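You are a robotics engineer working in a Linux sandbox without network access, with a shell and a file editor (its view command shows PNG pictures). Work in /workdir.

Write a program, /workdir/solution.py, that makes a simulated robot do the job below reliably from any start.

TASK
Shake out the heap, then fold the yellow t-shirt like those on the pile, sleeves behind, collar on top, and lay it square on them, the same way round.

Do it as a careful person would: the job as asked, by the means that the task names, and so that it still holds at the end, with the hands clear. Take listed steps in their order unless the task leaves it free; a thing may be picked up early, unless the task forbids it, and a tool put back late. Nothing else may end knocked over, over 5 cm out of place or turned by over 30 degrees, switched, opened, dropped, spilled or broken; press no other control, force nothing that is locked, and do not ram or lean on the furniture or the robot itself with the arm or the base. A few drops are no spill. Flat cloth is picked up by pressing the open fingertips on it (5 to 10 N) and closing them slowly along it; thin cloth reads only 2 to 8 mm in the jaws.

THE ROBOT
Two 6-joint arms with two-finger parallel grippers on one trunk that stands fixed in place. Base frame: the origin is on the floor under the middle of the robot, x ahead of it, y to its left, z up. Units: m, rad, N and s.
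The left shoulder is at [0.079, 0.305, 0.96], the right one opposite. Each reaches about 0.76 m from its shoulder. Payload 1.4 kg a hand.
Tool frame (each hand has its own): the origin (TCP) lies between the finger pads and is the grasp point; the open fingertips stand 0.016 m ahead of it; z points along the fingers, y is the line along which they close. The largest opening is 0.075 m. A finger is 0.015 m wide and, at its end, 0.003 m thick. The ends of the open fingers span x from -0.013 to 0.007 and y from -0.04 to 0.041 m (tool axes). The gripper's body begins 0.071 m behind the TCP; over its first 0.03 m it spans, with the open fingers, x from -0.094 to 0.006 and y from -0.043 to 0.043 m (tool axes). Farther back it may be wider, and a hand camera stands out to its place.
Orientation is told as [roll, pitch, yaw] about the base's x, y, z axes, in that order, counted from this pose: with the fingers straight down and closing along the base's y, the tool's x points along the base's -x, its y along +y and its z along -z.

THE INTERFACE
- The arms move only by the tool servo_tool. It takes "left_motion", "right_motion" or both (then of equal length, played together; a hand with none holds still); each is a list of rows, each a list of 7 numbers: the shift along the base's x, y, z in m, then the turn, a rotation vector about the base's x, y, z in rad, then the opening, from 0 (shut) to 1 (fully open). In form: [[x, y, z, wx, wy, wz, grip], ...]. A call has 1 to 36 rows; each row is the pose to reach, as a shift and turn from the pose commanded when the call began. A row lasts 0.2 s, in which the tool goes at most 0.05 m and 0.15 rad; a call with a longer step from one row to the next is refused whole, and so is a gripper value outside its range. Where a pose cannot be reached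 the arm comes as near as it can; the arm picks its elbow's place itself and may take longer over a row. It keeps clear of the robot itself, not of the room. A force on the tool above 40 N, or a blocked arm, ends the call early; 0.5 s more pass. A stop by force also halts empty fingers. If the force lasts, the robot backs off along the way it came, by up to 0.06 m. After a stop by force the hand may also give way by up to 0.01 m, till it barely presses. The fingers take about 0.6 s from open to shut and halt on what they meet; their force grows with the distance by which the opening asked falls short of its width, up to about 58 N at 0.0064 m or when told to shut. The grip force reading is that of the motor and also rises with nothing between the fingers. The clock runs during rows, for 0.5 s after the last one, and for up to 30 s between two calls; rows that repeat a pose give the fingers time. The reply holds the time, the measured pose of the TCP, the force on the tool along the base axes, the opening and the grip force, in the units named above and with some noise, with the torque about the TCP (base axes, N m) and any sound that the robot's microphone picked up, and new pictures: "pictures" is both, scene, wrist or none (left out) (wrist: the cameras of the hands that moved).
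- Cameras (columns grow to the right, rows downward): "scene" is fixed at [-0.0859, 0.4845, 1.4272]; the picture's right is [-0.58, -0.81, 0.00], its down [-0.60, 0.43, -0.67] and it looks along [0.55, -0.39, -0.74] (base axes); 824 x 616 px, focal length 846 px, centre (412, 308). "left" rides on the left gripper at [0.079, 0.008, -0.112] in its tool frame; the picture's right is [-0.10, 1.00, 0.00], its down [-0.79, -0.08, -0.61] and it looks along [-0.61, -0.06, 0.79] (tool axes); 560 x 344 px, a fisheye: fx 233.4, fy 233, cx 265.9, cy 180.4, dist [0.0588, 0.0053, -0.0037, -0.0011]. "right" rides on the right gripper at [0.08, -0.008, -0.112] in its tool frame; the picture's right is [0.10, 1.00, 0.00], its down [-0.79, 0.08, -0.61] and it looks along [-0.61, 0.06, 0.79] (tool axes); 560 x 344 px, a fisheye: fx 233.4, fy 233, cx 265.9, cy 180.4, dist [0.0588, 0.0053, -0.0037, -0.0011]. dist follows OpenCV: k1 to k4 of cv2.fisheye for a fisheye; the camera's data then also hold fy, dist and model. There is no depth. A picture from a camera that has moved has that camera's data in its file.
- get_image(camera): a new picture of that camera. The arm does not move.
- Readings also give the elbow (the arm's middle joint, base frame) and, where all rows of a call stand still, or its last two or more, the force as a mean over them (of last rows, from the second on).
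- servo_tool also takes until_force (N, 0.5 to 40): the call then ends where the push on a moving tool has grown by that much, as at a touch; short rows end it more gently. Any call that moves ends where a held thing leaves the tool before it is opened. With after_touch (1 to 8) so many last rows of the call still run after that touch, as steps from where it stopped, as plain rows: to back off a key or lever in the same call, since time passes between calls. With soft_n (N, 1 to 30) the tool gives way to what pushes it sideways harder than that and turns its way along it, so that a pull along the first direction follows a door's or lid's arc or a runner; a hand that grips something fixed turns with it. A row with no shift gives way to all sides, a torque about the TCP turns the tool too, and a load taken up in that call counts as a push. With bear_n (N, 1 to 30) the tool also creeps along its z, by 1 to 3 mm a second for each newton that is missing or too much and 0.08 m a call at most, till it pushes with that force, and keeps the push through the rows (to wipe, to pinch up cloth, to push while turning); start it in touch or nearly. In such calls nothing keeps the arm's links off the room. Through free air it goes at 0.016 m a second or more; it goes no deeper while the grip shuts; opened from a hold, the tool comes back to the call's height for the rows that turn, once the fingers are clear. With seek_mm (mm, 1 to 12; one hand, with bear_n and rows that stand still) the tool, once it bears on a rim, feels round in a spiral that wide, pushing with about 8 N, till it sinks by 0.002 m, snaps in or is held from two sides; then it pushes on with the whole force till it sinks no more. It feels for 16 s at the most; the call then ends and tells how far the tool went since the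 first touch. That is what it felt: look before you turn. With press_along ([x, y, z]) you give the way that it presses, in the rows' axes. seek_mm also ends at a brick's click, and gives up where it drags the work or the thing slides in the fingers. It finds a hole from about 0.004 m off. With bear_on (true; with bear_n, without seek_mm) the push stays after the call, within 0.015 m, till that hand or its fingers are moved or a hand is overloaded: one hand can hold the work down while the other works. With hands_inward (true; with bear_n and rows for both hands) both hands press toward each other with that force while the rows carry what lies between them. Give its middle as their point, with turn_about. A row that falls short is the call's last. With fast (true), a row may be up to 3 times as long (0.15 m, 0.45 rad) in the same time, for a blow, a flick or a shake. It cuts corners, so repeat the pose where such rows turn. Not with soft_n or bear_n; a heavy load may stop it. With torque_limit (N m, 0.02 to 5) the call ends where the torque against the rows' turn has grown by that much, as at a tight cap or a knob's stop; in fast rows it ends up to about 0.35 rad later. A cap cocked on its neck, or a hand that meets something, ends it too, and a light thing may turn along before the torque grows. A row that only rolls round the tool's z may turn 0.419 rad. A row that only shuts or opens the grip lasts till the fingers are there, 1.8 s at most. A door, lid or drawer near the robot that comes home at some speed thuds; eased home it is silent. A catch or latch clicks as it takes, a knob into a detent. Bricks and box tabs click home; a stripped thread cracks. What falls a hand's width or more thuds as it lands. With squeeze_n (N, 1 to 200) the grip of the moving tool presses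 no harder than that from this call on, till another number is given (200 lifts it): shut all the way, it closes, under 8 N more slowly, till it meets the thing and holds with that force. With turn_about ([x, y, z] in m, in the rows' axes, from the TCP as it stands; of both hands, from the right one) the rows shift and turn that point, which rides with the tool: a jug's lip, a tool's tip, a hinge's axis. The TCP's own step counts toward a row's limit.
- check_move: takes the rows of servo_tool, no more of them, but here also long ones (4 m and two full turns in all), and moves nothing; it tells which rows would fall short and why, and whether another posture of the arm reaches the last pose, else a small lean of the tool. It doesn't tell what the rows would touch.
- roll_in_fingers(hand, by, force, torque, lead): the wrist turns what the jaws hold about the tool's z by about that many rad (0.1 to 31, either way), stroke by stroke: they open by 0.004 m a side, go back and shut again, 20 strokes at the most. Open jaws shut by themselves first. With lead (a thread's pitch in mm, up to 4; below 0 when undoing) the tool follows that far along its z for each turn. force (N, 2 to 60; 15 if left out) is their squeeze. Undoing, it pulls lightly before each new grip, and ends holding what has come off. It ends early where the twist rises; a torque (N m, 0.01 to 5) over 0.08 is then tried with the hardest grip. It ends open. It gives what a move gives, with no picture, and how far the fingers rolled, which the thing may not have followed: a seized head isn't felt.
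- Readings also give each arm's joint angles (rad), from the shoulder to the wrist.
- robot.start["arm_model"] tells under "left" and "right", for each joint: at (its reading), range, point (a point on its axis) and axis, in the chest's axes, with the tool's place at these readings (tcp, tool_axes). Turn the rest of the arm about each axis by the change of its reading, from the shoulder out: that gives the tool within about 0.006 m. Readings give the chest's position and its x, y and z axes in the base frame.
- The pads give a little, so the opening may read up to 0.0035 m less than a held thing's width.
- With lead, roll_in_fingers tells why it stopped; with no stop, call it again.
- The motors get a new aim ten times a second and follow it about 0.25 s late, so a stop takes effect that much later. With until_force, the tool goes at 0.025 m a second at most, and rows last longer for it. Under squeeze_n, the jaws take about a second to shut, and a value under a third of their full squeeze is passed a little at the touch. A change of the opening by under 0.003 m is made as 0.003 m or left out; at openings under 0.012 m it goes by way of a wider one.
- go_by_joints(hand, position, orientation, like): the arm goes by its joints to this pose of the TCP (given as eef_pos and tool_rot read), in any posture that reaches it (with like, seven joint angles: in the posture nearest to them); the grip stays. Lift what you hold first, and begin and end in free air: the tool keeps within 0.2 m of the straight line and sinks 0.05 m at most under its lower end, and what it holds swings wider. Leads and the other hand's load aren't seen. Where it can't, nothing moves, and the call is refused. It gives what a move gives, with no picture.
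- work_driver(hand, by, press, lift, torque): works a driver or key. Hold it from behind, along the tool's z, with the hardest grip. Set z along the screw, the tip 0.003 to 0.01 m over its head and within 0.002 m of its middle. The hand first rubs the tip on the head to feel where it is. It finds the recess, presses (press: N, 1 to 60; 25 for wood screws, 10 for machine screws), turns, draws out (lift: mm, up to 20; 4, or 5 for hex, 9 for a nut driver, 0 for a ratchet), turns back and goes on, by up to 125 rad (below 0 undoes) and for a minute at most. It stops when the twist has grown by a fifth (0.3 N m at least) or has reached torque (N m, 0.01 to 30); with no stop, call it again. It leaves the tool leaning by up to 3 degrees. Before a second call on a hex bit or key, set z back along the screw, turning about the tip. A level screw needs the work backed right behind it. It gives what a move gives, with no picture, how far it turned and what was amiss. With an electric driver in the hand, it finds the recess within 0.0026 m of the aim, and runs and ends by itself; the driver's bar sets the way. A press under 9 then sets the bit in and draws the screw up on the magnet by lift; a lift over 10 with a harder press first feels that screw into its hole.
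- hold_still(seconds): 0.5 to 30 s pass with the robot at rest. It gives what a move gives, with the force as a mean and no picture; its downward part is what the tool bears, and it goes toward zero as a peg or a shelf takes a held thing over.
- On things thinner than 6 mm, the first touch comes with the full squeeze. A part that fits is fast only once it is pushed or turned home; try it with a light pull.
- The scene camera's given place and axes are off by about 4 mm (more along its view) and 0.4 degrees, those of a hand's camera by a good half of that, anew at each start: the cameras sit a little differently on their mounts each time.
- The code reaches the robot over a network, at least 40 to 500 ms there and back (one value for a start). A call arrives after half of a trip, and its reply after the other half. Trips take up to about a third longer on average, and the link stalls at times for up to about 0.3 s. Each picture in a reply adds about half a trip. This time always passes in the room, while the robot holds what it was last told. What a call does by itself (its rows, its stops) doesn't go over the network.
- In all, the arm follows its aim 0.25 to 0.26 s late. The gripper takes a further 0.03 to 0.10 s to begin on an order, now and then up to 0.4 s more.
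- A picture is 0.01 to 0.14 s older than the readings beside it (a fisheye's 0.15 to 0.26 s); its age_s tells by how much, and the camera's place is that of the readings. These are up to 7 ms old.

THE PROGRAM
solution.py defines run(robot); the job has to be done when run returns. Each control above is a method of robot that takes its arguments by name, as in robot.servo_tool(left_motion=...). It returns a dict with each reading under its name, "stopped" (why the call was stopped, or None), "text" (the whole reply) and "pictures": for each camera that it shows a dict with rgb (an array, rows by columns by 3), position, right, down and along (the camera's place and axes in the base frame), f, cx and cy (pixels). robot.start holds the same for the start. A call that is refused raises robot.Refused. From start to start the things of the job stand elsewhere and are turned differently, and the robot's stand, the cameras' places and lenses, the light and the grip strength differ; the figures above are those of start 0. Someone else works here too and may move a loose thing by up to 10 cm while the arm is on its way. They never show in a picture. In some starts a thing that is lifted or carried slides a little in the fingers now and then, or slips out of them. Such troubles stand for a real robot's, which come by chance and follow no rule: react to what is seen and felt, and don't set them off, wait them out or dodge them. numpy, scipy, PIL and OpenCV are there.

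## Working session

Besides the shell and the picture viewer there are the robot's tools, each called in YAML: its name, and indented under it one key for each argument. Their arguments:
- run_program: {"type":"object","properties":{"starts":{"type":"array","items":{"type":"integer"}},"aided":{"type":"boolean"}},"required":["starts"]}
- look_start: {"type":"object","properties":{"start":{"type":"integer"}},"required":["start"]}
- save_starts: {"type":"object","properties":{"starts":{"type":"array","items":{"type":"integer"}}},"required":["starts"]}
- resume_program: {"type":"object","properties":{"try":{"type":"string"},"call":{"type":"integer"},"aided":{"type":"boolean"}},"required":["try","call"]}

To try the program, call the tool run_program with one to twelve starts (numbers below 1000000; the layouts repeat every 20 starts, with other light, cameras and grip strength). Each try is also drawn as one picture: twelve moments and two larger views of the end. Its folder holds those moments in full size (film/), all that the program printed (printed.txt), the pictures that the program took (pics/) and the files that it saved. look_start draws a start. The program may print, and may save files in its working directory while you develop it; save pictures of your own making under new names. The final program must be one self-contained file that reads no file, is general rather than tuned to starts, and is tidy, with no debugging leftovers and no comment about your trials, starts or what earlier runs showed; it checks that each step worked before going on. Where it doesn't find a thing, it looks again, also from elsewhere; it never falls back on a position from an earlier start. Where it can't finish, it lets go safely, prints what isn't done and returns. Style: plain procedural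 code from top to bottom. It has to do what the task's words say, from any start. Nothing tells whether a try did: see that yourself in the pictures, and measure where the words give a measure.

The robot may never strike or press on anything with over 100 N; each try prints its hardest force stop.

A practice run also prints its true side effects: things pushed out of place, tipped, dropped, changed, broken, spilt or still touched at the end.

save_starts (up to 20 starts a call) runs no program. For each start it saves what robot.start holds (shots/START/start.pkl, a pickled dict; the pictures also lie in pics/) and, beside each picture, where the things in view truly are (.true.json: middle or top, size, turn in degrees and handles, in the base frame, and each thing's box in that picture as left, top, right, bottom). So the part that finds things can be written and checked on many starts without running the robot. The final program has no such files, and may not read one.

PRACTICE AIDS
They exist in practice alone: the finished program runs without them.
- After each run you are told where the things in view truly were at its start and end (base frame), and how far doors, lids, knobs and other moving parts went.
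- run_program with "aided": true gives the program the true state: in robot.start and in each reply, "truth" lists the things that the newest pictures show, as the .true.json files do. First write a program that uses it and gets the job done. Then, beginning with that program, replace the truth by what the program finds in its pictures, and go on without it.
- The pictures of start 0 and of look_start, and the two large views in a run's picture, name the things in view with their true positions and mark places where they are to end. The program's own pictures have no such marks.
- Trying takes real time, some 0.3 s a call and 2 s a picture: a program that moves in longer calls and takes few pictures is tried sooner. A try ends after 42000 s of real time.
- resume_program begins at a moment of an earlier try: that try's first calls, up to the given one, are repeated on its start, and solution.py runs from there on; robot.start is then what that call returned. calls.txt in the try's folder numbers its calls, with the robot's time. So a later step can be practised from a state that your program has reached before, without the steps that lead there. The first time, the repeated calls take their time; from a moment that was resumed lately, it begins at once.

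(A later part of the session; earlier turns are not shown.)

```bash
cd /workdir/dev; cat mk.sh; wc -l m1.py m2.py devlog.py m3.py m4.py; cat m1.py
```

```text
#!/bin/bash
cd /workdir/dev; f=""; for n in m1 m2 devlog m3 m4 "$@"; do f="$f $n.py"; done; cat $f > ../solution.py
  358 m1.py
  263 m2.py
   19 devlog.py
  172 m3.py
  420 m4.py
 1232 total
"""Shakes out the yellow t-shirt, folds it and lays it on the pile.

The shirt is lifted, shaken and laid out until it lies flat on its front. Both sides are folded
onto its back and the hem onto the shoulders. It is then turned over and drawn onto the pile.
"""
import itertools
import math
import pickle  #DEV
import time  #DEV

import cv2
import numpy as np
from scipy.ndimage import gaussian_filter1d, maximum_filter1d
from scipy.optimize import least_squares
from scipy.spatial.transform import Rotation
np.set_printoptions(precision=3, suppress=True, linewidth=200)  #DEV

# The robot
HANDS = ("left", "right")
BASE = {"left": np.array([0.06, 0.3, 0.96]), "right": np.array([0.06, -0.3, 0.96])}
LOW = np.array([-2.5, -1.5, 0.06, -1.51, -1.5, -2.03])
HIGH = np.array([2.5, 2.03, 3.03, 1.51, 1.5, 2.03])
UP = np.array([0.0, 0.0, 1.0])
DOWN = np.diag([-1.0, 1.0, -1.0])
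TOOL = np.array([0.044, 0.0, 0.1663])
WIDEST = 0.075
BEAM = (np.array([-0.166, -0.435, 0.8]), np.array([0.166, 0.435, 0.86]))
SHELL = np.array([[x, side * y, z, radius] for side in (1, -1) for x, y, z, radius in (
    (0.005, 0.02, 0.01, 0.002), (0.004, 0.03, -0.043, 0.005), (-0.039, 0.018, -0.034, 0.015), (0.091, 0, -0.119, 0.01),
    (-0.004, 0.035, -0.065, 0.01), (-0.076, 0.025, -0.067, 0.023), (-0.049, 0, -0.144, 0.026))])
TIPS = np.array([[0.007, 0, 0.016], [-0.013, 0, 0.016]])
HULL = np.array([[x, y, -0.071] for x in (-0.094, 0.006) for y in (-0.055, 0, 0.055)]
                + [[x, y, -0.035] for x in (-0.045, 0.007) for y in (-0.05, 0, 0.05)]
                + [[x, y, z] for x in (0.062, 0.1) for y in (-0.022, 0.022) for z in (-0.095, -0.13)])
FINGER = np.array([[0.008, -0.001, 0.018], [0.008, 0.005, 0.018], [-0.014, -0.001, 0.018], [-0.014, 0.005, 0.018],
                   [0.008, -0.001, -0.065], [0.008, 0.03, -0.045], [0.008, 0.03, -0.065], [-0.07, -0.001, -0.05],
                   [-0.07, 0.03, -0.05]])
PALM = np.array([[x, y, z] for x in (0.008, -0.02, -0.09) for y in (-0.046, 0.046) for z in (-0.06, -0.085)])
LOOKOUT = np.array([-0.12, -0.04, 1.02, 1.38, -0.07, -1.88])
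LEANS = sorted(itertools.product(np.arange(-2, 2, 0.08), repeat=2), key=np.linalg.norm)[:1400]

# The table and the shirts
TABLE_Z = 0.74
WALL = (np.array([0.7071, -0.7071]), 0.575)
PILE_Z = 0.782
TOW_Z = PILE_Z + 0.073
SHIRT_WIDTH, SHIRT_LENGTH = 0.31, 0.425
FOLDED_WIDTH, FOLDED_LENGTH = 0.189, 0.229
PRINT_OFFSET = 0.035

# The map of the table as seen from above
CELL = 0.002
CORNER = np.array([-0.25, -0.25])
GRID = np.stack(np.meshgrid(np.arange(-0.25, 0.95, CELL), np.arange(-0.25, 1.1, CELL)), -1)

S = {}


class Trouble(Exception):
    """A step did not work."""


def log(*a):  #DEV
    with open("log.txt", "a") as f:  #DEV
        print(*a, file=f)  #DEV
#DEV
#DEV
# ---------------------------------------------------------------- geometry

def rot(v):
    return cv2.Rodrigues(np.asarray(v, float))[0]


def rotvec(R):
    return Rotation.from_matrix(R).as_rotvec()


def norm(v):
    return np.linalg.norm(v, axis=-1)


def unit(v):
    return np.asarray(v, float) / (norm(v) + 1e-12)


def wrap(a):
    return (a + np.pi) % (2 * np.pi) - np.pi


def at(xy, z):
    return np.array([xy[0], xy[1], z])


def heading(a):
    return np.stack([np.cos(a), np.sin(a)], -1)


def bearing(v):
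    return math.atan2(v[1], v[0])


def left_of(v):
    return np.stack([-v[..., 1], v[..., 0]], -1)


def local(points, frame):
    """A frame is an origin and a direction; gives how far the points lie to its left and along it."""
    return (points - frame[0]) @ np.array([left_of(frame[1]), frame[1]]).T


def world(points, frame):
    return frame[0] + np.asarray(points) @ np.array([left_of(frame[1]), frame[1]])


def off_pile(points, pile):
    """How far the points lie outside of the pile's edges."""
    return norm(np.maximum(np.abs(local(points, pile)) - [FOLDED_WIDTH / 2, FOLDED_LENGTH / 2], 0))


def ground(xy):
    return PILE_Z if S["pile"] and off_pile(xy, S["pile"]) < 0.01 else TABLE_Z


# ---------------------------------------------------------------- the arms

def forward(hand, q):
    out = at(heading(q[0]), 0)
    a = q[1] + q[2] + q[3]
    upper, fore, last, across = (math.sin(b) * out + math.cos(b) * UP
                                 for b in (q[1], q[1] + q[2] - 0.24, a, a + np.pi / 2))
    wrist = BASE[hand] + 0.02 * out + 0.264 * upper + 0.2522 * fore + 0.074 * last
    R = np.column_stack([across, np.cross(UP, out), last]) @ rot([-q[4], 0, 0]) @ rot([0, 0, q[5]])
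    return wrist + R @ TOOL, R


def inverse(hand, p, R):
    """The joint angles for a pose, whatever their ranges."""
    w = p - R @ TOOL - BASE[hand]
    az = bearing(w)
    out, side = at(heading(az), 0), at(heading(az + np.pi / 2), 0)
    a = math.atan2(R[:, 2] @ out, R[2, 2])
    if a < -0.6:
        a += 2 * np.pi
    across = math.cos(a) * out - math.sin(a) * UP
    r, h = w @ out - 0.02 - 0.074 * math.sin(a), w[2] - 0.074 * math.cos(a)
    c = min(1, max(-1, (r * r + h * h - 0.264 ** 2 - 0.2522 ** 2) / (2 * 0.264 * 0.2522)))
    bend = math.acos(c)
    first = math.atan2(r, h) - math.atan2(0.2522 * math.sin(bend), 0.264 + 0.2522 * c)
    return np.array([az, first, bend + 0.24, a - first - bend - 0.24, math.asin(min(1, max(-1, R[:, 2] @ side))),
                     math.atan2(-(across @ R[:, 1]), across @ R[:, 0])])


def azimuth(hand, p):
    return bearing(p[:2] - BASE[hand][:2])


def posed(yaw, lean):
    """The tool turned by yaw, its fingers leaning toward the level vector lean by its length."""
    return rot([lean[1], -lean[0], 0]) @ rot(yaw * UP) @ DOWN


def split(R):
    """The yaw and the lean of an orientation."""
    lean = unit(R[:2, 2]) * math.acos(np.clip(-R[2, 2], -1, 1))
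    return bearing((rot([-lean[1], lean[0], 0]) @ R @ DOWN)[:, 0]), lean


def room(p, R):
    """How far the gripper stays from the beam, the shoulders and the wall."""
    x, y, z = balls = (p + SHELL[:, :3] @ R.T).T
    to_beam = norm(np.maximum(np.maximum(BEAM[0] - balls.T, balls.T - BEAM[1]), 0))
    to_shoulder = norm(np.column_stack([x, np.abs(y), np.maximum(z - 0.02, 0.96)]) - BASE["left"]) - 0.065
    return (np.min([to_beam, to_shoulder, WALL[1] - WALL[0] @ [x, y]], 0) - SHELL[:, 3]).min()


def allowed(hand, p, R, floor=TABLE_Z, slack=0.0):
    """Whether the arm reaches the pose with the gripper clear of the table, the wall and the robot."""
    q = inverse(hand, p, R)
    return (q[2] > 0.55 + 14 * slack and np.all(q > LOW + slack) and np.all(q < HIGH - slack)
            and p[2] + (HULL @ R[2]).min() > floor + 0.012 and room(p, R) > 0.008 + 0.4 * slack)


def clearance(poses):
    """About how much room is left between the two arms."""
    parts = []
    for hand, (p, R) in poses.items():
        q = inverse(hand, p, R)
        elbow = BASE[hand] + at((0.02 + 0.264 * math.sin(q[1])) * heading(q[0]), 0.264 * math.cos(q[1]))
        joints = [BASE[hand], elbow, p - R @ TOOL, p + R @ [-0.044, 0, -0.09]]
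        links = np.vstack([np.linspace(a, b, 10) for a, b in zip(joints, joints[1:])])
        parts.append((np.vstack([links, p + HULL @ R.T]), np.r_[[0.035] * len(links), [0] * len(HULL)]))
    (a, thick_a), (b, thick_b) = parts
    return (norm(a[:, None] - b) - thick_a[:, None] - thick_b).min()


def pose_at(hand, p, yaw, lean=(0, 0), slack=0.01):
    """A pose at p, or else just above it, with the yaw and the lean nearest to those wished."""
    az = azimuth(hand, p)
    yaw = az + np.clip(wrap(yaw - az), -1.8, 1.8)
    for rise in np.arange(0, 0.1, 0.015):
        for extra in LEANS:
            R = posed(yaw, np.add(lean, extra))
            if allowed(hand, p + rise * UP, R, slack=slack):
                return p + rise * UP, R
    raise Trouble("a place is out of reach")


def turned_yaw(hand, p, turn):
    """The yaw at p for a hand that turns by so much on its way there, as far as its wrist allows."""
    here, R = measured(hand)
    roll = wrap(split(R)[0] - azimuth(hand, here)) + turn + azimuth(hand, here) - azimuth(hand, p)
    return azimuth(hand, p) + np.clip(roll, -1.8, 1.8)


def lifted(hand, pose, rise):
    return pose_at(hand, pose[0] + rise * UP, *split(pose[1]))


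def stance(hand, edge, way, bite, lean=(0, 0), roll=0.0, dip=0.09):
    """How to stand on the cloth with one fingertip bite inside its edge and the other one outside; or None.

    Gives place, orientation, closing direction and opening. The outer finger dips a little lower, so that
    it scoops the cloth toward the inner one. Where the edge is too far away the bite goes deeper.
    """
    best = None
    for depth in bite + np.array([0, 0.012, 0.025, 0.04]):
        spot, opening = edge + depth * way, min(depth + 0.018, WIDEST)
        az = azimuth(hand, spot)
        for off, flip in itertools.product(sorted(np.arange(-1.4, 1.41, 0.1), key=abs), (0, np.pi)):
            axis = heading(bearing(way) + off)
            yaw = az + wrap(bearing(axis) + np.pi / 2 + flip - az)
            wish = heading(yaw) @ lean
            for tilt in sorted(np.arange(-0.77, 0.78, 0.07), key=lambda t: abs(t - wish)):
                cost = (abs(off) + 0.6 * abs(tilt - wish) + 3 * max(abs(tilt) - 0.57, 0) + 0.15 * abs(yaw - az - roll)
                        + 25 * (depth - bite))
                if best and cost >= best[0]:
                    continue
                R = rot(dip * np.cross(at(axis, 0), UP)) @ posed(yaw, tilt * heading(yaw))
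                tips = TIPS @ R.T
                lowest = np.average(tips, 0, np.exp(-(tips[:, 2] - tips[:, 2].min()) / 0.004))
                p = at(spot - opening / 2 * axis - lowest[:2], ground(spot) - tips[:, 2].min())
                if (allowed(hand, p, R, slack=0.02) and allowed(hand, p + 0.04 * UP, R)
                        and allowed(hand, p + at(opening / 2 * axis, -0.015), R, floor=0, slack=0.01)):
                    best = (cost, p, R, axis, opening)
                    break
    return best and best[1:]


def measured(hand):
    reply = S["reply"]
    return np.array(reply[hand + "_eef_pos"]), Rotation.from_euler("xyz", reply[hand + "_tool_rot"]).as_matrix() @ DOWN


def fingertips(hand):
    p, R = measured(hand)
    return p + 0.016 * R[:, 2]


def holds(hand):
    return S["grip"][hand] == 0 and 0.0012 < S["reply"][hand + "_opening"] < 0.035


def play(paths, rest=0, pressing=False, **options):
    """paths: hand -> rows of place, orientation and grip. So many rows of rest follow.

    A move counts from where the hand stands, or from its last command if it is pressing on something.
    """
    count = max(map(len, paths.values())) + rest
    paths = {h: [(*S["origin"][h], None)] + rows + rows[-1:] * (count - len(rows)) for h, rows in paths.items()}
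    for i in range(0, count, 36):
        motions, goals = {}, {h: rows[i:i + 37][-1] for h, rows in paths.items()}
        for h, rows in paths.items():
            p0, R0, _ = rows[i]
            motions[h + "_motion"] = [[*map(float, p - p0), *map(float, rotvec(R @ R0.T)), float(g)]
                                      for p, R, g in rows[i + 1:i + 37]]
        t0 = time.time()  #DEV
        try:
            S["reply"] = S["robot"].servo_tool(**motions, **options)
        except S["robot"].Refused as refusal:
            raise Trouble(f"a move was refused: {refusal}")
        for h, (p, R, g) in goals.items():  #DEV
            r, m = S["reply"], measured(h)  #DEV
            log("  t=%.1f (%.0fs)" % (r["t"], time.time() - t0), h, "to", p, "y%.1f" % split(R)[0], np.round(split(R)[1], 1), "err", m[0] - p, rotvec(m[1] @ R.T), "F", r[h + "_force"], "open", r[h + "_opening"], r["stopped"] or "", [v for k, v in r.items() if k.startswith(h + " hand")] or "", r.get("sound", ""))  #DEV
        for h, (p, R, grip) in goals.items():
            S["grip"][h], S["origin"][h] = grip, measured(h)
        if S["reply"]["stopped"]:
            raise Trouble(f"a move was stopped: {S['reply']['stopped']}")
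        if any(norm(measured(h)[0] - p) > 0.045 or norm(rotvec(measured(h)[1] @ R.T)) > 0.3 for h, (p, R, _) in goals.items()):
            raise Trouble("an arm fell short of its goal")
        if pressing:
            S["origin"].update({h: goal[:2] for h, goal in goals.items()})


def line(a, b, grip, step=0.04, least=1):
    turn = rotvec(b[1] @ a[1].T)
    n = max(least, math.ceil(norm(b[0] - a[0]) / step), math.ceil(norm(turn) / 0.13))
    return [(a[0] + (b[0] - a[0]) * k / n, rot(turn * k / n) @ a[1], grip) for k in range(1, n + 1)]


def into_rows(paths, grip, step):
    """Cuts finely drawn paths of equal length into the rows of a move."""
    costs = [[max(norm(b[0] - a[0]) / step, norm(rotvec(b[1] @ a[1].T)) / 0.14, 1e-6) for a, b in zip(path, path[1:])]
             for path in paths.values()]
    clock = np.concatenate([[0], np.cumsum(np.max(costs, 0))])
    marks = np.interp(np.linspace(0, clock[-1], math.ceil(clock[-1]) + 1)[1:], clock, np.arange(len(clock)))
    rows = {h: [] for h in paths}
    for (h, path), mark in itertools.product(paths.items(), marks):
        i = min(int(mark), len(path) - 2)
        (p, R), (p1, R1) = path[i:i + 2]
        rows[h].append((p + (p1 - p) * (mark - i), rot(rotvec(R1 @ R.T) * (mark - i)) @ R, grip))
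    return rows


def swing(hand, goal, grip):
    """Rows that take an empty hand to the goal by its joints."""
    start = S["origin"][hand]
    joints = np.linspace(inverse(hand, *start), inverse(hand, *goal), 25)[1:-1]
    return into_rows({hand: [start] + [forward(hand, q) for q in joints] + [goal]}, grip, 0.047)[hand]


def carry_path(hand, points, R_end, counts):
    """Poses through the points that lean outward as far as the arm needs."""
    p0, R0 = S["origin"][hand]
    (yaw0, lean0), (yaw1, lean1) = split(R0), split(R_end)
    yaw0 = azimuth(hand, p0) + wrap(yaw0 - azimuth(hand, p0))
    yaw1 = azimuth(hand, points[-1]) + wrap(yaw1 - azimuth(hand, points[-1]))
    legs = [np.linspace(a, b, n + 1)[1:] for a, b, n in zip([p0] + points, points, counts)]
    places = np.vstack([p0] + legs)
    outward = np.array([azimuth(hand, p) for p in places])
    yaws = np.clip(np.linspace(yaw0, yaw1, len(places)), outward - 1.9, outward + 1.9)
    leans = np.linspace(lean0, lean1, len(places))
    needs = [0]
    for p, yaw, lean, out in zip(places[1:], yaws[1:], leans[1:], heading(outward[1:])):
        fitting = (e + 0.03 * (e > 0) for e in np.arange(0, 2.1, 0.04) if allowed(hand, p, posed(yaw, lean + e * out)))
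        needs.append(next(fitting, needs[-1]))
    gone = np.concatenate([[0], np.cumsum(norm(np.diff(places, axis=0)))])
    path = [(p0, R0)]
    for p, yaw, lean, out, need, s in list(zip(places, yaws, leans, heading(outward), needs, gone))[1:]:
        early = min(np.max(needs - 3 * np.abs(gone - s)), 6 * s, 6 * (gone[-1] - s))
        R = posed(yaw, lean + max(early, need) * out)
        path.append((p, R if allowed(hand, p, R) else posed(yaw, lean + need * out)))
    return path


def move_held(rows, **options):
    play(rows, **options)
    if not all(map(holds, rows)):
        raise Trouble("the shirt slipped out of the fingers")


def carry(plans, step=0.047):
    """plans: hand -> (places on the way, last pose). The hands pass their places together."""
    points = {h: [*via, end[0]] for h, (via, end) in plans.items()}
    legs = np.max([norm(np.diff([S["origin"][h][0]] + points[h], axis=0)) for h in plans], 0)
    counts = np.maximum(np.ceil(legs / 0.012).astype(int), 2)
    move_held(into_rows({h: carry_path(h, points[h], end[1], counts) for h, (_, end) in plans.items()}, 0, step))
```

```bash
cd /workdir/dev; cat m2.py devlog.py
```

```text
# ---------------------------------------------------------------- seeing

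def cells(xy):
    return (np.asarray(xy) - CORNER) / CELL


def disc(radius):
    size = 2 * round(radius / CELL) + 1
    return cv2.getStructuringElement(cv2.MORPH_ELLIPSE, (size, size))


def grown(mask, radius):
    return cv2.dilate(mask.astype(np.uint8), disc(radius)) > 0


def sample(image, points):
    where = cells(points).astype(np.float32)
    return cv2.remap(image.astype(np.float32), where[..., 0], where[..., 1], cv2.INTER_LINEAR)


def project(cam, points, widest=1.08):
    x, y, z = np.moveaxis((points - cam["position"]) @ cam["axes"], -1, 0)
    r = np.hypot(x, y) + 1e-9
    a = np.arctan2(r, z)
    bent = np.where(a < widest, a * np.polyval([*cam["dist"][::-1], 1], a * a), 50) / r
    return np.stack([cam["cx"] + cam["f"] * bent * x, cam["cy"] + cam["fy"] * bent * y], -1)


def picture(hand, tag=""):
    """A new picture from the hand's camera, with the gripper blacked out."""
    reply = S["robot"].get_image(camera=hand)
    keep(hand, tag, reply)  #DEV
    cam = dict(reply["pictures"][hand])
    p, R = measured(hand)
    cam.update(rgb=np.maximum(cam["rgb"], 1), position=np.array(cam["position"]), tcp=p,
               axes=np.column_stack([cam["right"], cam["down"], cam["along"]]))
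    finger = FINGER + [0, S["reply"][hand + "_opening"] / 2, 0]
    for part in (finger, finger * [1, -1, 1], PALM):
        cv2.fillConvexPoly(cam["rgb"], cv2.convexHull(np.int32(project(cam, p + part @ R.T, 3))), (0, 0, 0))
    return cam


def from_above(cam, z, turn=(0, 0, 0)):
    """The picture as a map, if all lay at the height z and the hand were off by turn (camera axes)."""
    points = (np.dstack([GRID, np.full(GRID.shape[:2], z)]) - cam["tcp"]) @ rot(cam["axes"] @ turn) + cam["tcp"]
    pixels = project(cam, points).astype(np.float32)
    top = cv2.remap(cam["rgb"], pixels[..., 0], pixels[..., 1], cv2.INTER_LINEAR)
    return top * ~grown(top.max(-1) == 0, CELL)[..., None]


def colours(top):
    """Masks of the yellow cloth, the bare wood, the blue print and pale things."""
    rgb = cv2.GaussianBlur(top.astype(np.float32), (0, 0), 0.8) + 4
    red, green = np.log(rgb[..., 0] / rgb[..., 1]), np.log(rgb[..., 1] / rgb[..., 2])
    score = green - 2 * red
    lit = (rgb.max(-1) > 28) & (top.max(-1) > 0)
    warm = lit & (red > 0.14) & (green > 0.18) & (score < 0.15)
    cast, warmth = -0.15, 0.7
    if warm.sum() > 500:
        cast, warmth = np.clip(np.median(score[warm]), -0.35, 0.05), np.median((red + green)[warm])
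    sure = lit & (score > cast + 0.45) & (green > 0.6)
    margin = np.clip(0.36 * (np.median(score[sure]) - cast), 0.22, 0.45) if sure.sum() > 100 else 0.35
    yellow = lit & (score > cast + margin) & (green > 0.42) & (red > -0.1)
    blue = lit & (red < -0.2) & (green < 0.25) & (rgb[..., 1] > 50)
    pale = lit & ~blue & (red + green < warmth - 0.33) & (rgb[..., 1] > 70)
    return dict(yellow=yellow, blue=blue, pale=pale, wood=lit & ~yellow & ~pale & (red > 0.14) & (green > 0.18))


def largest(mask):
    """The outline of the mask's largest patch, and the patch with its holes filled."""
    mask = cv2.morphologyEx(mask.astype(np.uint8), cv2.MORPH_OPEN, disc(0.003))
    found = cv2.findContours(mask, cv2.RETR_EXTERNAL, cv2.CHAIN_APPROX_NONE)[0]
    if not found:
        return np.zeros((0, 2)), mask > 0
    best = max(found, key=cv2.contourArea)
    return best[:, 0] * CELL + CORNER, cv2.drawContours(np.zeros_like(mask), [best], -1, 1, -1) > 0


def read_view(cams, z):
    """A map from pictures of the lookout posture, with the shirt's patch and outline."""
    turn = np.linalg.solve(S["weight"], S["evidence"])
    top = from_above(cams[0], z, turn)
    for cam in cams[1:]:
        top = np.where(top.any(-1, keepdims=True), top, from_above(cam, z, turn))
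    view = dict(colours(top), cam=cams[0], z=z, turn=turn, unseen=~top.any(-1), light=top[..., :2].mean(-1))
    view["top"] = top  #DEV
    patch = largest(view["yellow"])[1]
    view["outline"], view["patch"] = largest(view["yellow"] | (view["blue"] & grown(patch, 0.02)))
    return view


def shift_of(view, cam, xy, reach):
    """How far the cloth round xy lies in a close picture from where the view has it, and how well the two agree."""
    close = colours(from_above(cam, view["z"]))
    steps = np.arange(-0.11, 0.111, CELL)
    wider = np.arange(-0.11 - reach, 0.111 + reach, CELL)
    window, area = (np.stack(np.meshgrid(s, s), -1) for s in (steps, wider))
    votes = sample(close["yellow"] | close["blue"], xy + window) - sample(close["wood"], xy + window)
    votes *= np.exp(-0.5 * (norm(window) / 0.05) ** 2).astype(np.float32)
    fit = cv2.matchTemplate(2 * sample(view["patch"], xy + area) - 1, votes, cv2.TM_CCORR)
    shifts = window[0, 0] - area[:fit.shape[0], :fit.shape[1]]
    best = np.unravel_index(np.argmax(fit - 200 * (norm(shifts) / reach) ** 2), fit.shape)
    return shifts[best], fit[best] / (np.abs(votes).sum() + 1)


def learn(view, xy, shift, doubt):
    """Refines the estimate of how far the hand is really turned in the lookout posture."""
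    cam, point = view["cam"], at(xy, view["z"])
    ray = point - cam["position"]
    moves = np.cross(cam["axes"].T, point - cam["tcp"])
    J = (moves - np.outer(moves[:, 2] / ray[2], ray))[:, :2].T
    S["weight"] = S["weight"] + J.T @ J / doubt ** 2
    S["evidence"] = S["evidence"] + J.T @ (shift + J @ view["turn"]) / doubt ** 2


def share(mask, frame, across, along):
    """The part of a rectangle in the frame that the mask covers."""
    return sample(mask, world(np.stack(np.meshgrid(np.linspace(*across, 40), np.linspace(*along, 40)), -1), frame)).mean()


def find_tips(view):
    """The corners and ends of the cloth, sharpest first: place, the way into the cloth, and bluntness."""
    outline, kernel = view["outline"], disc(0.035).astype(np.float32)
    blunt = sample(cv2.filter2D(view["patch"].astype(np.float32), -1, kernel / kernel.sum()), outline[None])[0]
    cloth = GRID[view["patch"]]
    tips = []
    for i in np.argsort(blunt):
        near = norm(outline - outline[i]) < 0.025
        if (blunt[i] < 0.42 or not tips) and blunt[i] <= blunt[near].min() and all(norm(outline[i] - t[0]) > 0.02 for t in tips):
            tips.append((outline[i], unit(cloth[norm(cloth - outline[i]) < 0.05].mean(0) - outline[i]), blunt[i]))
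    return tips


def stitches(view, frame, across):
    """How plainly a dark line of stitches runs along the edge on which the frame stands."""
    strip = world(np.stack(np.meshgrid(np.linspace(*across, 80), np.arange(-0.03, 0.08, 0.001)), -1), frame)
    edge = gaussian_filter1d((1 - sample(view["patch"], strip)[:59]).sum(0), 3).round().astype(int)
    light = np.log(5 + np.take_along_axis(sample(view["light"], strip), edge + np.arange(8, 29)[:, None], 0))
    dark = maximum_filter1d((light[:-8] + light[8:]) / 2 - light[4:-4], 3, axis=0)[1:-1]
    return np.quantile(dark, 0.2, axis=1).max()


def find_hem(view, tips, expected):
    """The frame on the middle of the hem that points into the shirt, and the hem's width; or None.

    A doubtful hem counts if it lies at an expected place.
    """
    best, patch = (0.8, None), view["patch"]
    for (right, _, blunt_right), (left, _, blunt_left) in itertools.permutations(tips, 2):
        half = norm(left - right) / 2
        if not 0.115 < half < 0.175:
            continue
        frame = ((left + right) / 2, -left_of(unit(left - right)))
        middle = (0.03 - half, half - 0.03)
        body = share(patch, frame, middle, (0.025, 0.13)) - share(patch, frame, (-half, half), (-0.06, -0.02))
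        if body < 0.85:
            continue
        straight = share(patch, frame, middle, (0.003, 0.015)) - share(patch, frame, middle, (-0.015, -0.003))
        beside = max(share(patch, frame, (s * (half + 0.025), s * (half + 0.06)), (-0.03, 0.12)) for s in (1, -1))
        score = (body + 0.3 * straight - 0.6 * beside - 3 * abs(2 * half - SHIRT_WIDTH) - max(blunt_left, blunt_right)
                 + 8 * min(stitches(view, frame, middle), 0.05) + 0.3 * any(norm(frame[0] - xy) < 0.06 for xy in expected))
        log("   hem?", right, left, "score %.2f body %.2f straight %.2f beside %.2f width %.3f seam %.3f" % (score, body, straight, beside, 2 * half, stitches(view, frame, middle)))  #DEV
        if score > best[0]:
            best = (score, (frame, 2 * half))
    return best[1]


def square_up(view, frame, sides):
    """Fits the frame to the hem and to the given sides of the shirt."""
    for window in (0.04, 0.025, 0.015):
        u, w = local(view["outline"], frame).T
        rows, gaps = [[1, 0, 0], [0, 1, 0], [0, 0, 0.5]], [0, 0, 0]
        for i in np.flatnonzero((np.abs(u) < 0.08 + 0.02 * len(sides)) & (np.abs(w) < window)):
            rows.append([0, 1, -u[i]])
            gaps.append(w[i])
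        for side in sides:
            for i in np.flatnonzero((np.abs(u - side * SHIRT_WIDTH / 2) < window) & (w > 0.03) & (w < 0.21)):
                rows.append([1, 0, w[i]])
                gaps.append(u[i] - side * SHIRT_WIDTH / 2)
        across, along, turn = np.linalg.lstsq(np.array(rows), np.array(gaps), rcond=None)[0]
        frame = (world([across, along], frame), heading(bearing(frame[1]) + turn))
    return frame


def follow(before, frame, view, side):
    """Finds a frame of an earlier view again, by the part of the outline that a fold on this side leaves alone."""
    def window(margin):
        return np.stack(np.meshgrid(np.arange(-140 - margin, 141 + margin), np.arange(-135 - margin, 136 + margin)), -1) * CELL

    centre = np.array([0, SHIRT_LENGTH / 2])
    middle = (world(centre, frame), frame[1])
    rim = grown(before["patch"], 0.02) & grown(~before["patch"], 0.02)
    votes = sample((2.0 * before["patch"] - 1) * rim, world(window(0), middle)) * (side * window(0)[..., 0] < 0.06)
    best = (0.6, None)
    for way in heading(bearing(frame[1]) + np.radians(np.arange(-15, 15.1, 1))):
        fit = cv2.matchTemplate(2 * sample(view["patch"], world(window(55), (middle[0], way))) - 1, votes, cv2.TM_CCORR)
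        row, column = np.unravel_index(fit.argmax(), fit.shape)
        if fit.max() / np.abs(votes).sum() > best[0]:
            origin = world((np.array([column, row]) - 55) * CELL - centre, (middle[0], way))
            best = (fit.max() / np.abs(votes).sum(), (origin, way))
    log("FOLLOW", best)  #DEV
    if not best[1]:
        raise Trouble("the shirt has lost its shape")
    return best[1]


def outermost(view, frame, side, along):
    """The point of the outline that lies farthest out on one side, within a stretch of the frame."""
    u, w = local(view["outline"], frame).T
    inside = (w > along[0]) & (w < along[1])
    if not inside.any():
        raise Trouble("the shirt is not where it lay")
    far = np.max(side * u[inside])
    return np.array([side * far, np.median(w[inside & (side * u > far - 0.005)])])


def ends_at(view, frame, across):
    """Where the cloth begins and ends along the frame, on a line parallel to it."""
    u, w = local(view["outline"], frame).T
    w = w[np.abs(u - across) < 0.008]
    if not len(w):
        raise Trouble("the shirt is not where it lay")
    return w.min(), w.max()


def print_of(view, cloth):
    """The middle and the area of the blue print that lies on the given cloth."""
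    count, labels, stats, middles = cv2.connectedComponentsWithStats(view["blue"].astype(np.uint8))
    for i in 1 + np.argsort(-stats[1:, cv2.CC_STAT_AREA])[:6]:
        blob = labels == i
        if cloth[grown(blob, 0.016) & ~grown(blob, 0.008)].mean() > 0.6:
            return middles[i] * CELL + CORNER, stats[i, cv2.CC_STAT_AREA] * CELL ** 2
    return None, 0.0


def fit_folded(votes, guesses, reach):
    """The frame, near one of the guesses, of the folded shirt's rectangle that takes in the most votes."""
    steps = np.arange(-0.13 - reach, 0.13 + reach, CELL)
    window = np.stack(np.meshgrid(steps, steps), -1)
    size = tuple(2 * round(s / 2 / CELL) + 1 for s in (FOLDED_WIDTH, FOLDED_LENGTH))
    best = None
    for guess in guesses:
        score = cv2.GaussianBlur(cv2.blur(sample(votes, world(window, guess)), size), (0, 0), 3)
        score -= 0.01 * (norm(window) / reach) ** 2 + (norm(window) > reach)
        i = np.unravel_index(score.argmax(), score.shape)
        if best is None or score[i] > best[0]:
            best = (score[i], (world(window[i], guess), guess[1]))
    return best


def find_folded(view, colour, collars=np.arange(0, 6.28, 0.1)):
    """The frame on the middle of a folded shirt of that colour that points to its collar; or None."""
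    spot, area = print_of(view, view[colour])
    if area < 0.001:
        return None
    votes = (view[colour] | view["blue"]) * 1.0 - view["wood"]
    _, frame = fit_folded(votes, [(spot + PRINT_OFFSET * way, way) for way in heading(collars)], 0.02)
    ways = heading(bearing(frame[1]) + np.radians(np.arange(-6, 6.1, 0.5)))
    score, frame = fit_folded(votes, [(frame[0], way) for way in ways], 0.03)
    log("FOLDED", colour, frame, "score %.2f print" % score, local(spot, frame), area)  #DEV
    return frame if score > 0.55 else None


def keep(hand, tag, r):  #DEV
    for t in r.get("truth") or []:  #DEV
        if t["name"].startswith("yellow"): S["truth"] = t  #DEV
        if "white" in t["name"]: S["true pile"] = t  #DEV
    S["n"] = S.get("n", 0) + 1  #DEV
    r = {**S["reply"], **r}  #DEV
    d = dict(hand=hand, cam=r["pictures"][hand], truth=r.get("truth"), tag=tag, t=r["t"], eps=np.linalg.solve(S["weight"], S["evidence"]), weight=S["weight"], evidence=S["evidence"], pile=S.get("true pile"), frame=S.get("frame"))  #DEV
    if hand != "scene": d.update(pose=measured(hand), q=r[hand + "_joint angles"], opening=r[hand + "_opening"])  #DEV
    pickle.dump(d, open("shot_%03d_%03d_%s_%s.pkl" % (S["n"], int(r["t"]), hand, tag), "wb"))  #DEV
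    t = S.get("truth", {})  #DEV
    for u in r.get("truth") or []:  #DEV
        if "folded" in u["name"] and tag != "hover": log("   ", u["name"], u["centre"], u["yaw"], u["tilt"])  #DEV
    if tag not in ("hover", "shut"): log("SNAP", S["n"], tag, hand, t.get("own_corners"), t.get("neck"), t.get("lies_open"), t.get("top_z"))  #DEV
#DEV
#DEV
def snap(hand, tag):  #DEV
    keep(hand, tag, S["robot"].get_image(camera=hand))  #DEV
#DEV
#DEV
```

```bash
cd /workdir/dev; cat m3.py
```

```text
# ---------------------------------------------------------------- looking and handling

def parking():
    return {"right": swing("right", pose_at("right", np.array([0.38, -0.23, 0.98]), 0.3), 0.1)}


def look(spin, tag=""):
    """A picture from the left arm's lookout posture, turned by spin, with the right arm out of the way."""
    play({"left": swing("left", forward("left", LOOKOUT + [spin, 0, 0, 0, 0, 0]), 0.1), **parking()}, rest=2)
    return picture("left", tag)


def spin_for(xy):
    return float(np.clip(azimuth("left", xy) + 0.25, 0, 2.1))


def overview(tag, z=TABLE_Z + 0.004, spin=0.0):
    """A map with the whole shirt on it, from as many sides as that takes."""
    cams = []
    for extra in (0, 0.4, -0.35, 0.9, 1.6):
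        cams.append(look(min(spin + extra, 2.3), tag if not cams else "more"))
        view = read_view(cams, z)
        found = view["patch"].sum() * CELL ** 2 > 0.01
        if found and (len(cams) > 2 or not (grown(view["patch"], 0.006) & view["unseen"]).any()):
            return view
    raise Trouble("the shirt is not to be seen")


def press_and_close(stances):
    """Presses the open fingertips on the cloth with about 8 N and closes them along it."""
    rows, grips = {}, {h: opening / WIDEST for h, (*_, opening) in stances.items()}
    for h, (p, R, _, _) in stances.items():
        high, near, deep = ((p + z * UP, R) for z in (0.032, 0.012, 0.007 * norm(R[:2, 2]) - 0.006))
        rows[h] = swing(h, high, grips[h]) + line(high, near, grips[h], 0.021) + line(near, deep, grips[h], 0.007)
    play(rows, pressing=True)
    for _ in range(4):
        lack = {h: 8 - S["reply"][h + "_force"][2] for h in stances}
        rows = {h: [(S["origin"][h][0] - np.clip(lack[h] / 1200, -0.008, 0.006) * UP, R, grips[h])]
                for h, (_, R, _, _) in stances.items() if not -7 < lack[h] < 3}
        if not rows:
            break
        play(rows, pressing=True)
    play({h: [(S["origin"][h][0] + at(axis, 0) * opening / 2 * slid, R, grips[h] * (1 - shut))
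              for slid, shut in ((0.5, 0.25), (0.75, 0.5), (1, 0.75), (1, 1))]
          for h, (_, R, axis, opening) in stances.items()}, pressing=True)


def pinch(view, grasps, bite=0.022, lean=0.0, rolls=None, doubt=0.01):
    """grasps: hand -> (a point on the cloth's edge, the way into the cloth). Gives the bite that took hold.

    Each hand corrects its aim by a close picture. One that comes up empty looks again and bites deeper.
    """
    middle = np.mean([edge for edge, _ in grasps.values()], 0)
    shifts = {h: np.zeros(2) for h in grasps}
    rolls = dict(rolls or {h: 0 for h in grasps})

    def stance_of(h, depth=bite, dip=0.09):
        edge, way = grasps[h]
        found = stance(h, edge + shifts[h], way, depth, lean * unit(middle - edge), rolls[h], dip)
        if not found:
            raise Trouble("the shirt's edge is out of reach")
        rolls[h] = wrap(split(found[1])[0] - azimuth(h, found[0]))
        return found

    rows = {}
    for h in grasps:
        *pose, _, opening = stance_of(h)
        high = lifted(h, pose, 0.11)
        rows[h] = swing(h, high, opening / WIDEST) + line(high, lifted(h, pose, 0.06), opening / WIDEST, 0.03)
        log("PINCH", h, grasps[h], split(pose[1]), "r %.3f" % norm(pose[0][:2] - BASE[h][:2]), "opening %.3f" % opening)  #DEV
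    for depth, dip in ((bite, 0.09), (bite + 0.013, 0.16), (bite + 0.026, 0.04)):
        play(rows, rest=1)
        for h in rows:
            before = shifts[h]
            shifts[h], agreement = shift_of(view, picture(h, "hover"), grasps[h][0], 0.08)
            log("shift", h, shifts[h], "agree %.2f" % agreement)  #DEV
            if norm(shifts[h] - before) > 0.025:
                play({h: swing(h, lifted(h, stance_of(h)[:2], 0.06), S["grip"][h])}, rest=2)
                shifts[h], agreement = shift_of(view, picture(h, "hover"), grasps[h][0], 0.08)
                log("shift again", h, shifts[h], "agree %.2f" % agreement)  #DEV
            if agreement < 0.5:
                raise Trouble("the shirt is not where it lay")
            if depth == bite:
                learn(view, grasps[h][0], shifts[h], doubt if h == "left" else 2 * doubt)
        log("eps", np.linalg.solve(S["weight"], S["evidence"]))  #DEV
        press_and_close({h: stance_of(h, depth, dip) for h in rows})
        rows = {h: line(S["origin"][h], lifted(h, measured(h), 0.07), 0.7, least=4) for h in rows if not holds(h)}
        if not rows:
            return depth
        log("EMPTY", list(rows))  #DEV
    raise Trouble("the fingers got no hold on the shirt")


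def release(hands, away=(0, 0), opening=0.035, sweep=(0, 0)):
    """Opens the hands and lifts them off. With sweep, they first stroke the edge that they held down flat."""
    rows, grip = {}, opening / WIDEST
    for h in hands:
        p, R = S["origin"][h]
        rows[h] = [(p + k * 0.001 * UP, R, grip) for k in (1, 2, 3)]
        if norm(sweep):
            p, R = pose_at(h, p + at(sweep, 0.006), *split(R))
            rows[h] += line(rows[h][-1], (p, R), grip, 0.02)
        out = pose_at(h, p - (0.025 + 0.04 * norm(R[:2, 2])) * R[:, 2] + at(away, 0), *split(R))
        rows[h] += line(rows[h][-1], out, grip, 0.02) + line(out, lifted(h, out, 0.08), grip)
    play(rows)


def let_go():
    """Puts down what the hands still hold, well on the table, and takes them up from it."""
    for _ in range(3):
        try:
            high = [h for h in HANDS if holds(h) and fingertips(h)[2] > ground(fingertips(h)[:2]) + 0.07]
            if high:
                middle = np.mean([measured(h)[0] for h in high], 0)
                move = at([0.44, 0.28 if "left" in high else 0.15], middle[2]) - middle
                plans = {}
                for h in high:
                    p = measured(h)[0] + move
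                    low = at(p, TABLE_Z + 0.05)
                    plans[h] = ([p], pose_at(h, low, turned_yaw(h, low, 0)))
                carry(plans)
            busy = [h for h in HANDS if S["grip"][h] == 0 or fingertips(h)[2] < TABLE_Z + 0.09]
            if busy:
                release(busy)
            return
        except Trouble as trouble:
            print("While letting go:", trouble)
    play({h: [(*S["origin"][h], 0.5)] * 3 for h in HANDS})


def lay(tops, ends):
    """Lifts the shirt to the tops, shakes it there and draws it out over the table to the ends."""
    hands = list(tops)

    def yaw_for(h, places):
        if len(hands) == 1:
            return 0.0
        now = measured("left")[0] - measured("right")[0]
        return turned_yaw(h, places[h], wrap(bearing(places["left"] - places["right"]) - bearing(now)))

    drag = np.mean([ends[h] - tops[h][:2] for h in hands], 0)
    high = {h: pose_at(h, tops[h], yaw_for(h, tops)) for h in hands}
    low = {h: pose_at(h, at(ends[h], TABLE_Z + 0.032), yaw_for(h, ends), -0.5 * unit(drag)) for h in hands}
    carry({h: ([measured(h)[0] + 0.1 * UP], high[h]) for h in hands})
    jerk = at(0.06 * unit(drag), -0.1)
    move_held({h: [(p + k * jerk, R, 0) for k in (1, 1, 0, 0, 1, 1, 0, 0, 0)] for h, (p, R) in high.items()}, fast=True)
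    snap("scene", "hang")  #DEV
    carry({h: ([at(tops[h], TABLE_Z + 0.028 + 0.9 * norm(drag))], low[h]) for h in hands})
    return unit(drag)


def both(middle, across, span):
    """Places for the two hands, span apart on a line in the direction across."""
    reach = np.zeros(len(middle))
    reach[:2] = span / 2 * heading(across)
    return {"left": middle + reach, "right": middle - reach}


def turn_over(hands, way, steps, lean, step):
    """Carries the held edge through steps of distance along way and height; the fingers end leaning back."""
    plans = {}
    for h in hands:
        R, tip = measured(h)[1], fingertips(h)
        yaw, tilt = split(R)
        kept = tilt - (tilt @ way) * way if len(hands) > 1 else np.zeros(2)
        tips = [tip + at(gone * way, height) for gone, height in steps]
        R_end = pose_at(h, tips[-1] + 0.016 * UP, yaw, kept - lean * way)[1]
        points = [p - 0.016 * unit(R[:, 2] + (R_end - R)[:, 2] * (k + 1) / len(tips)) for k, p in enumerate(tips)]
        plans[h] = (points[:-1], pose_at(h, points[-1], yaw, split(R_end)[1]))
    carry(plans, step)
```

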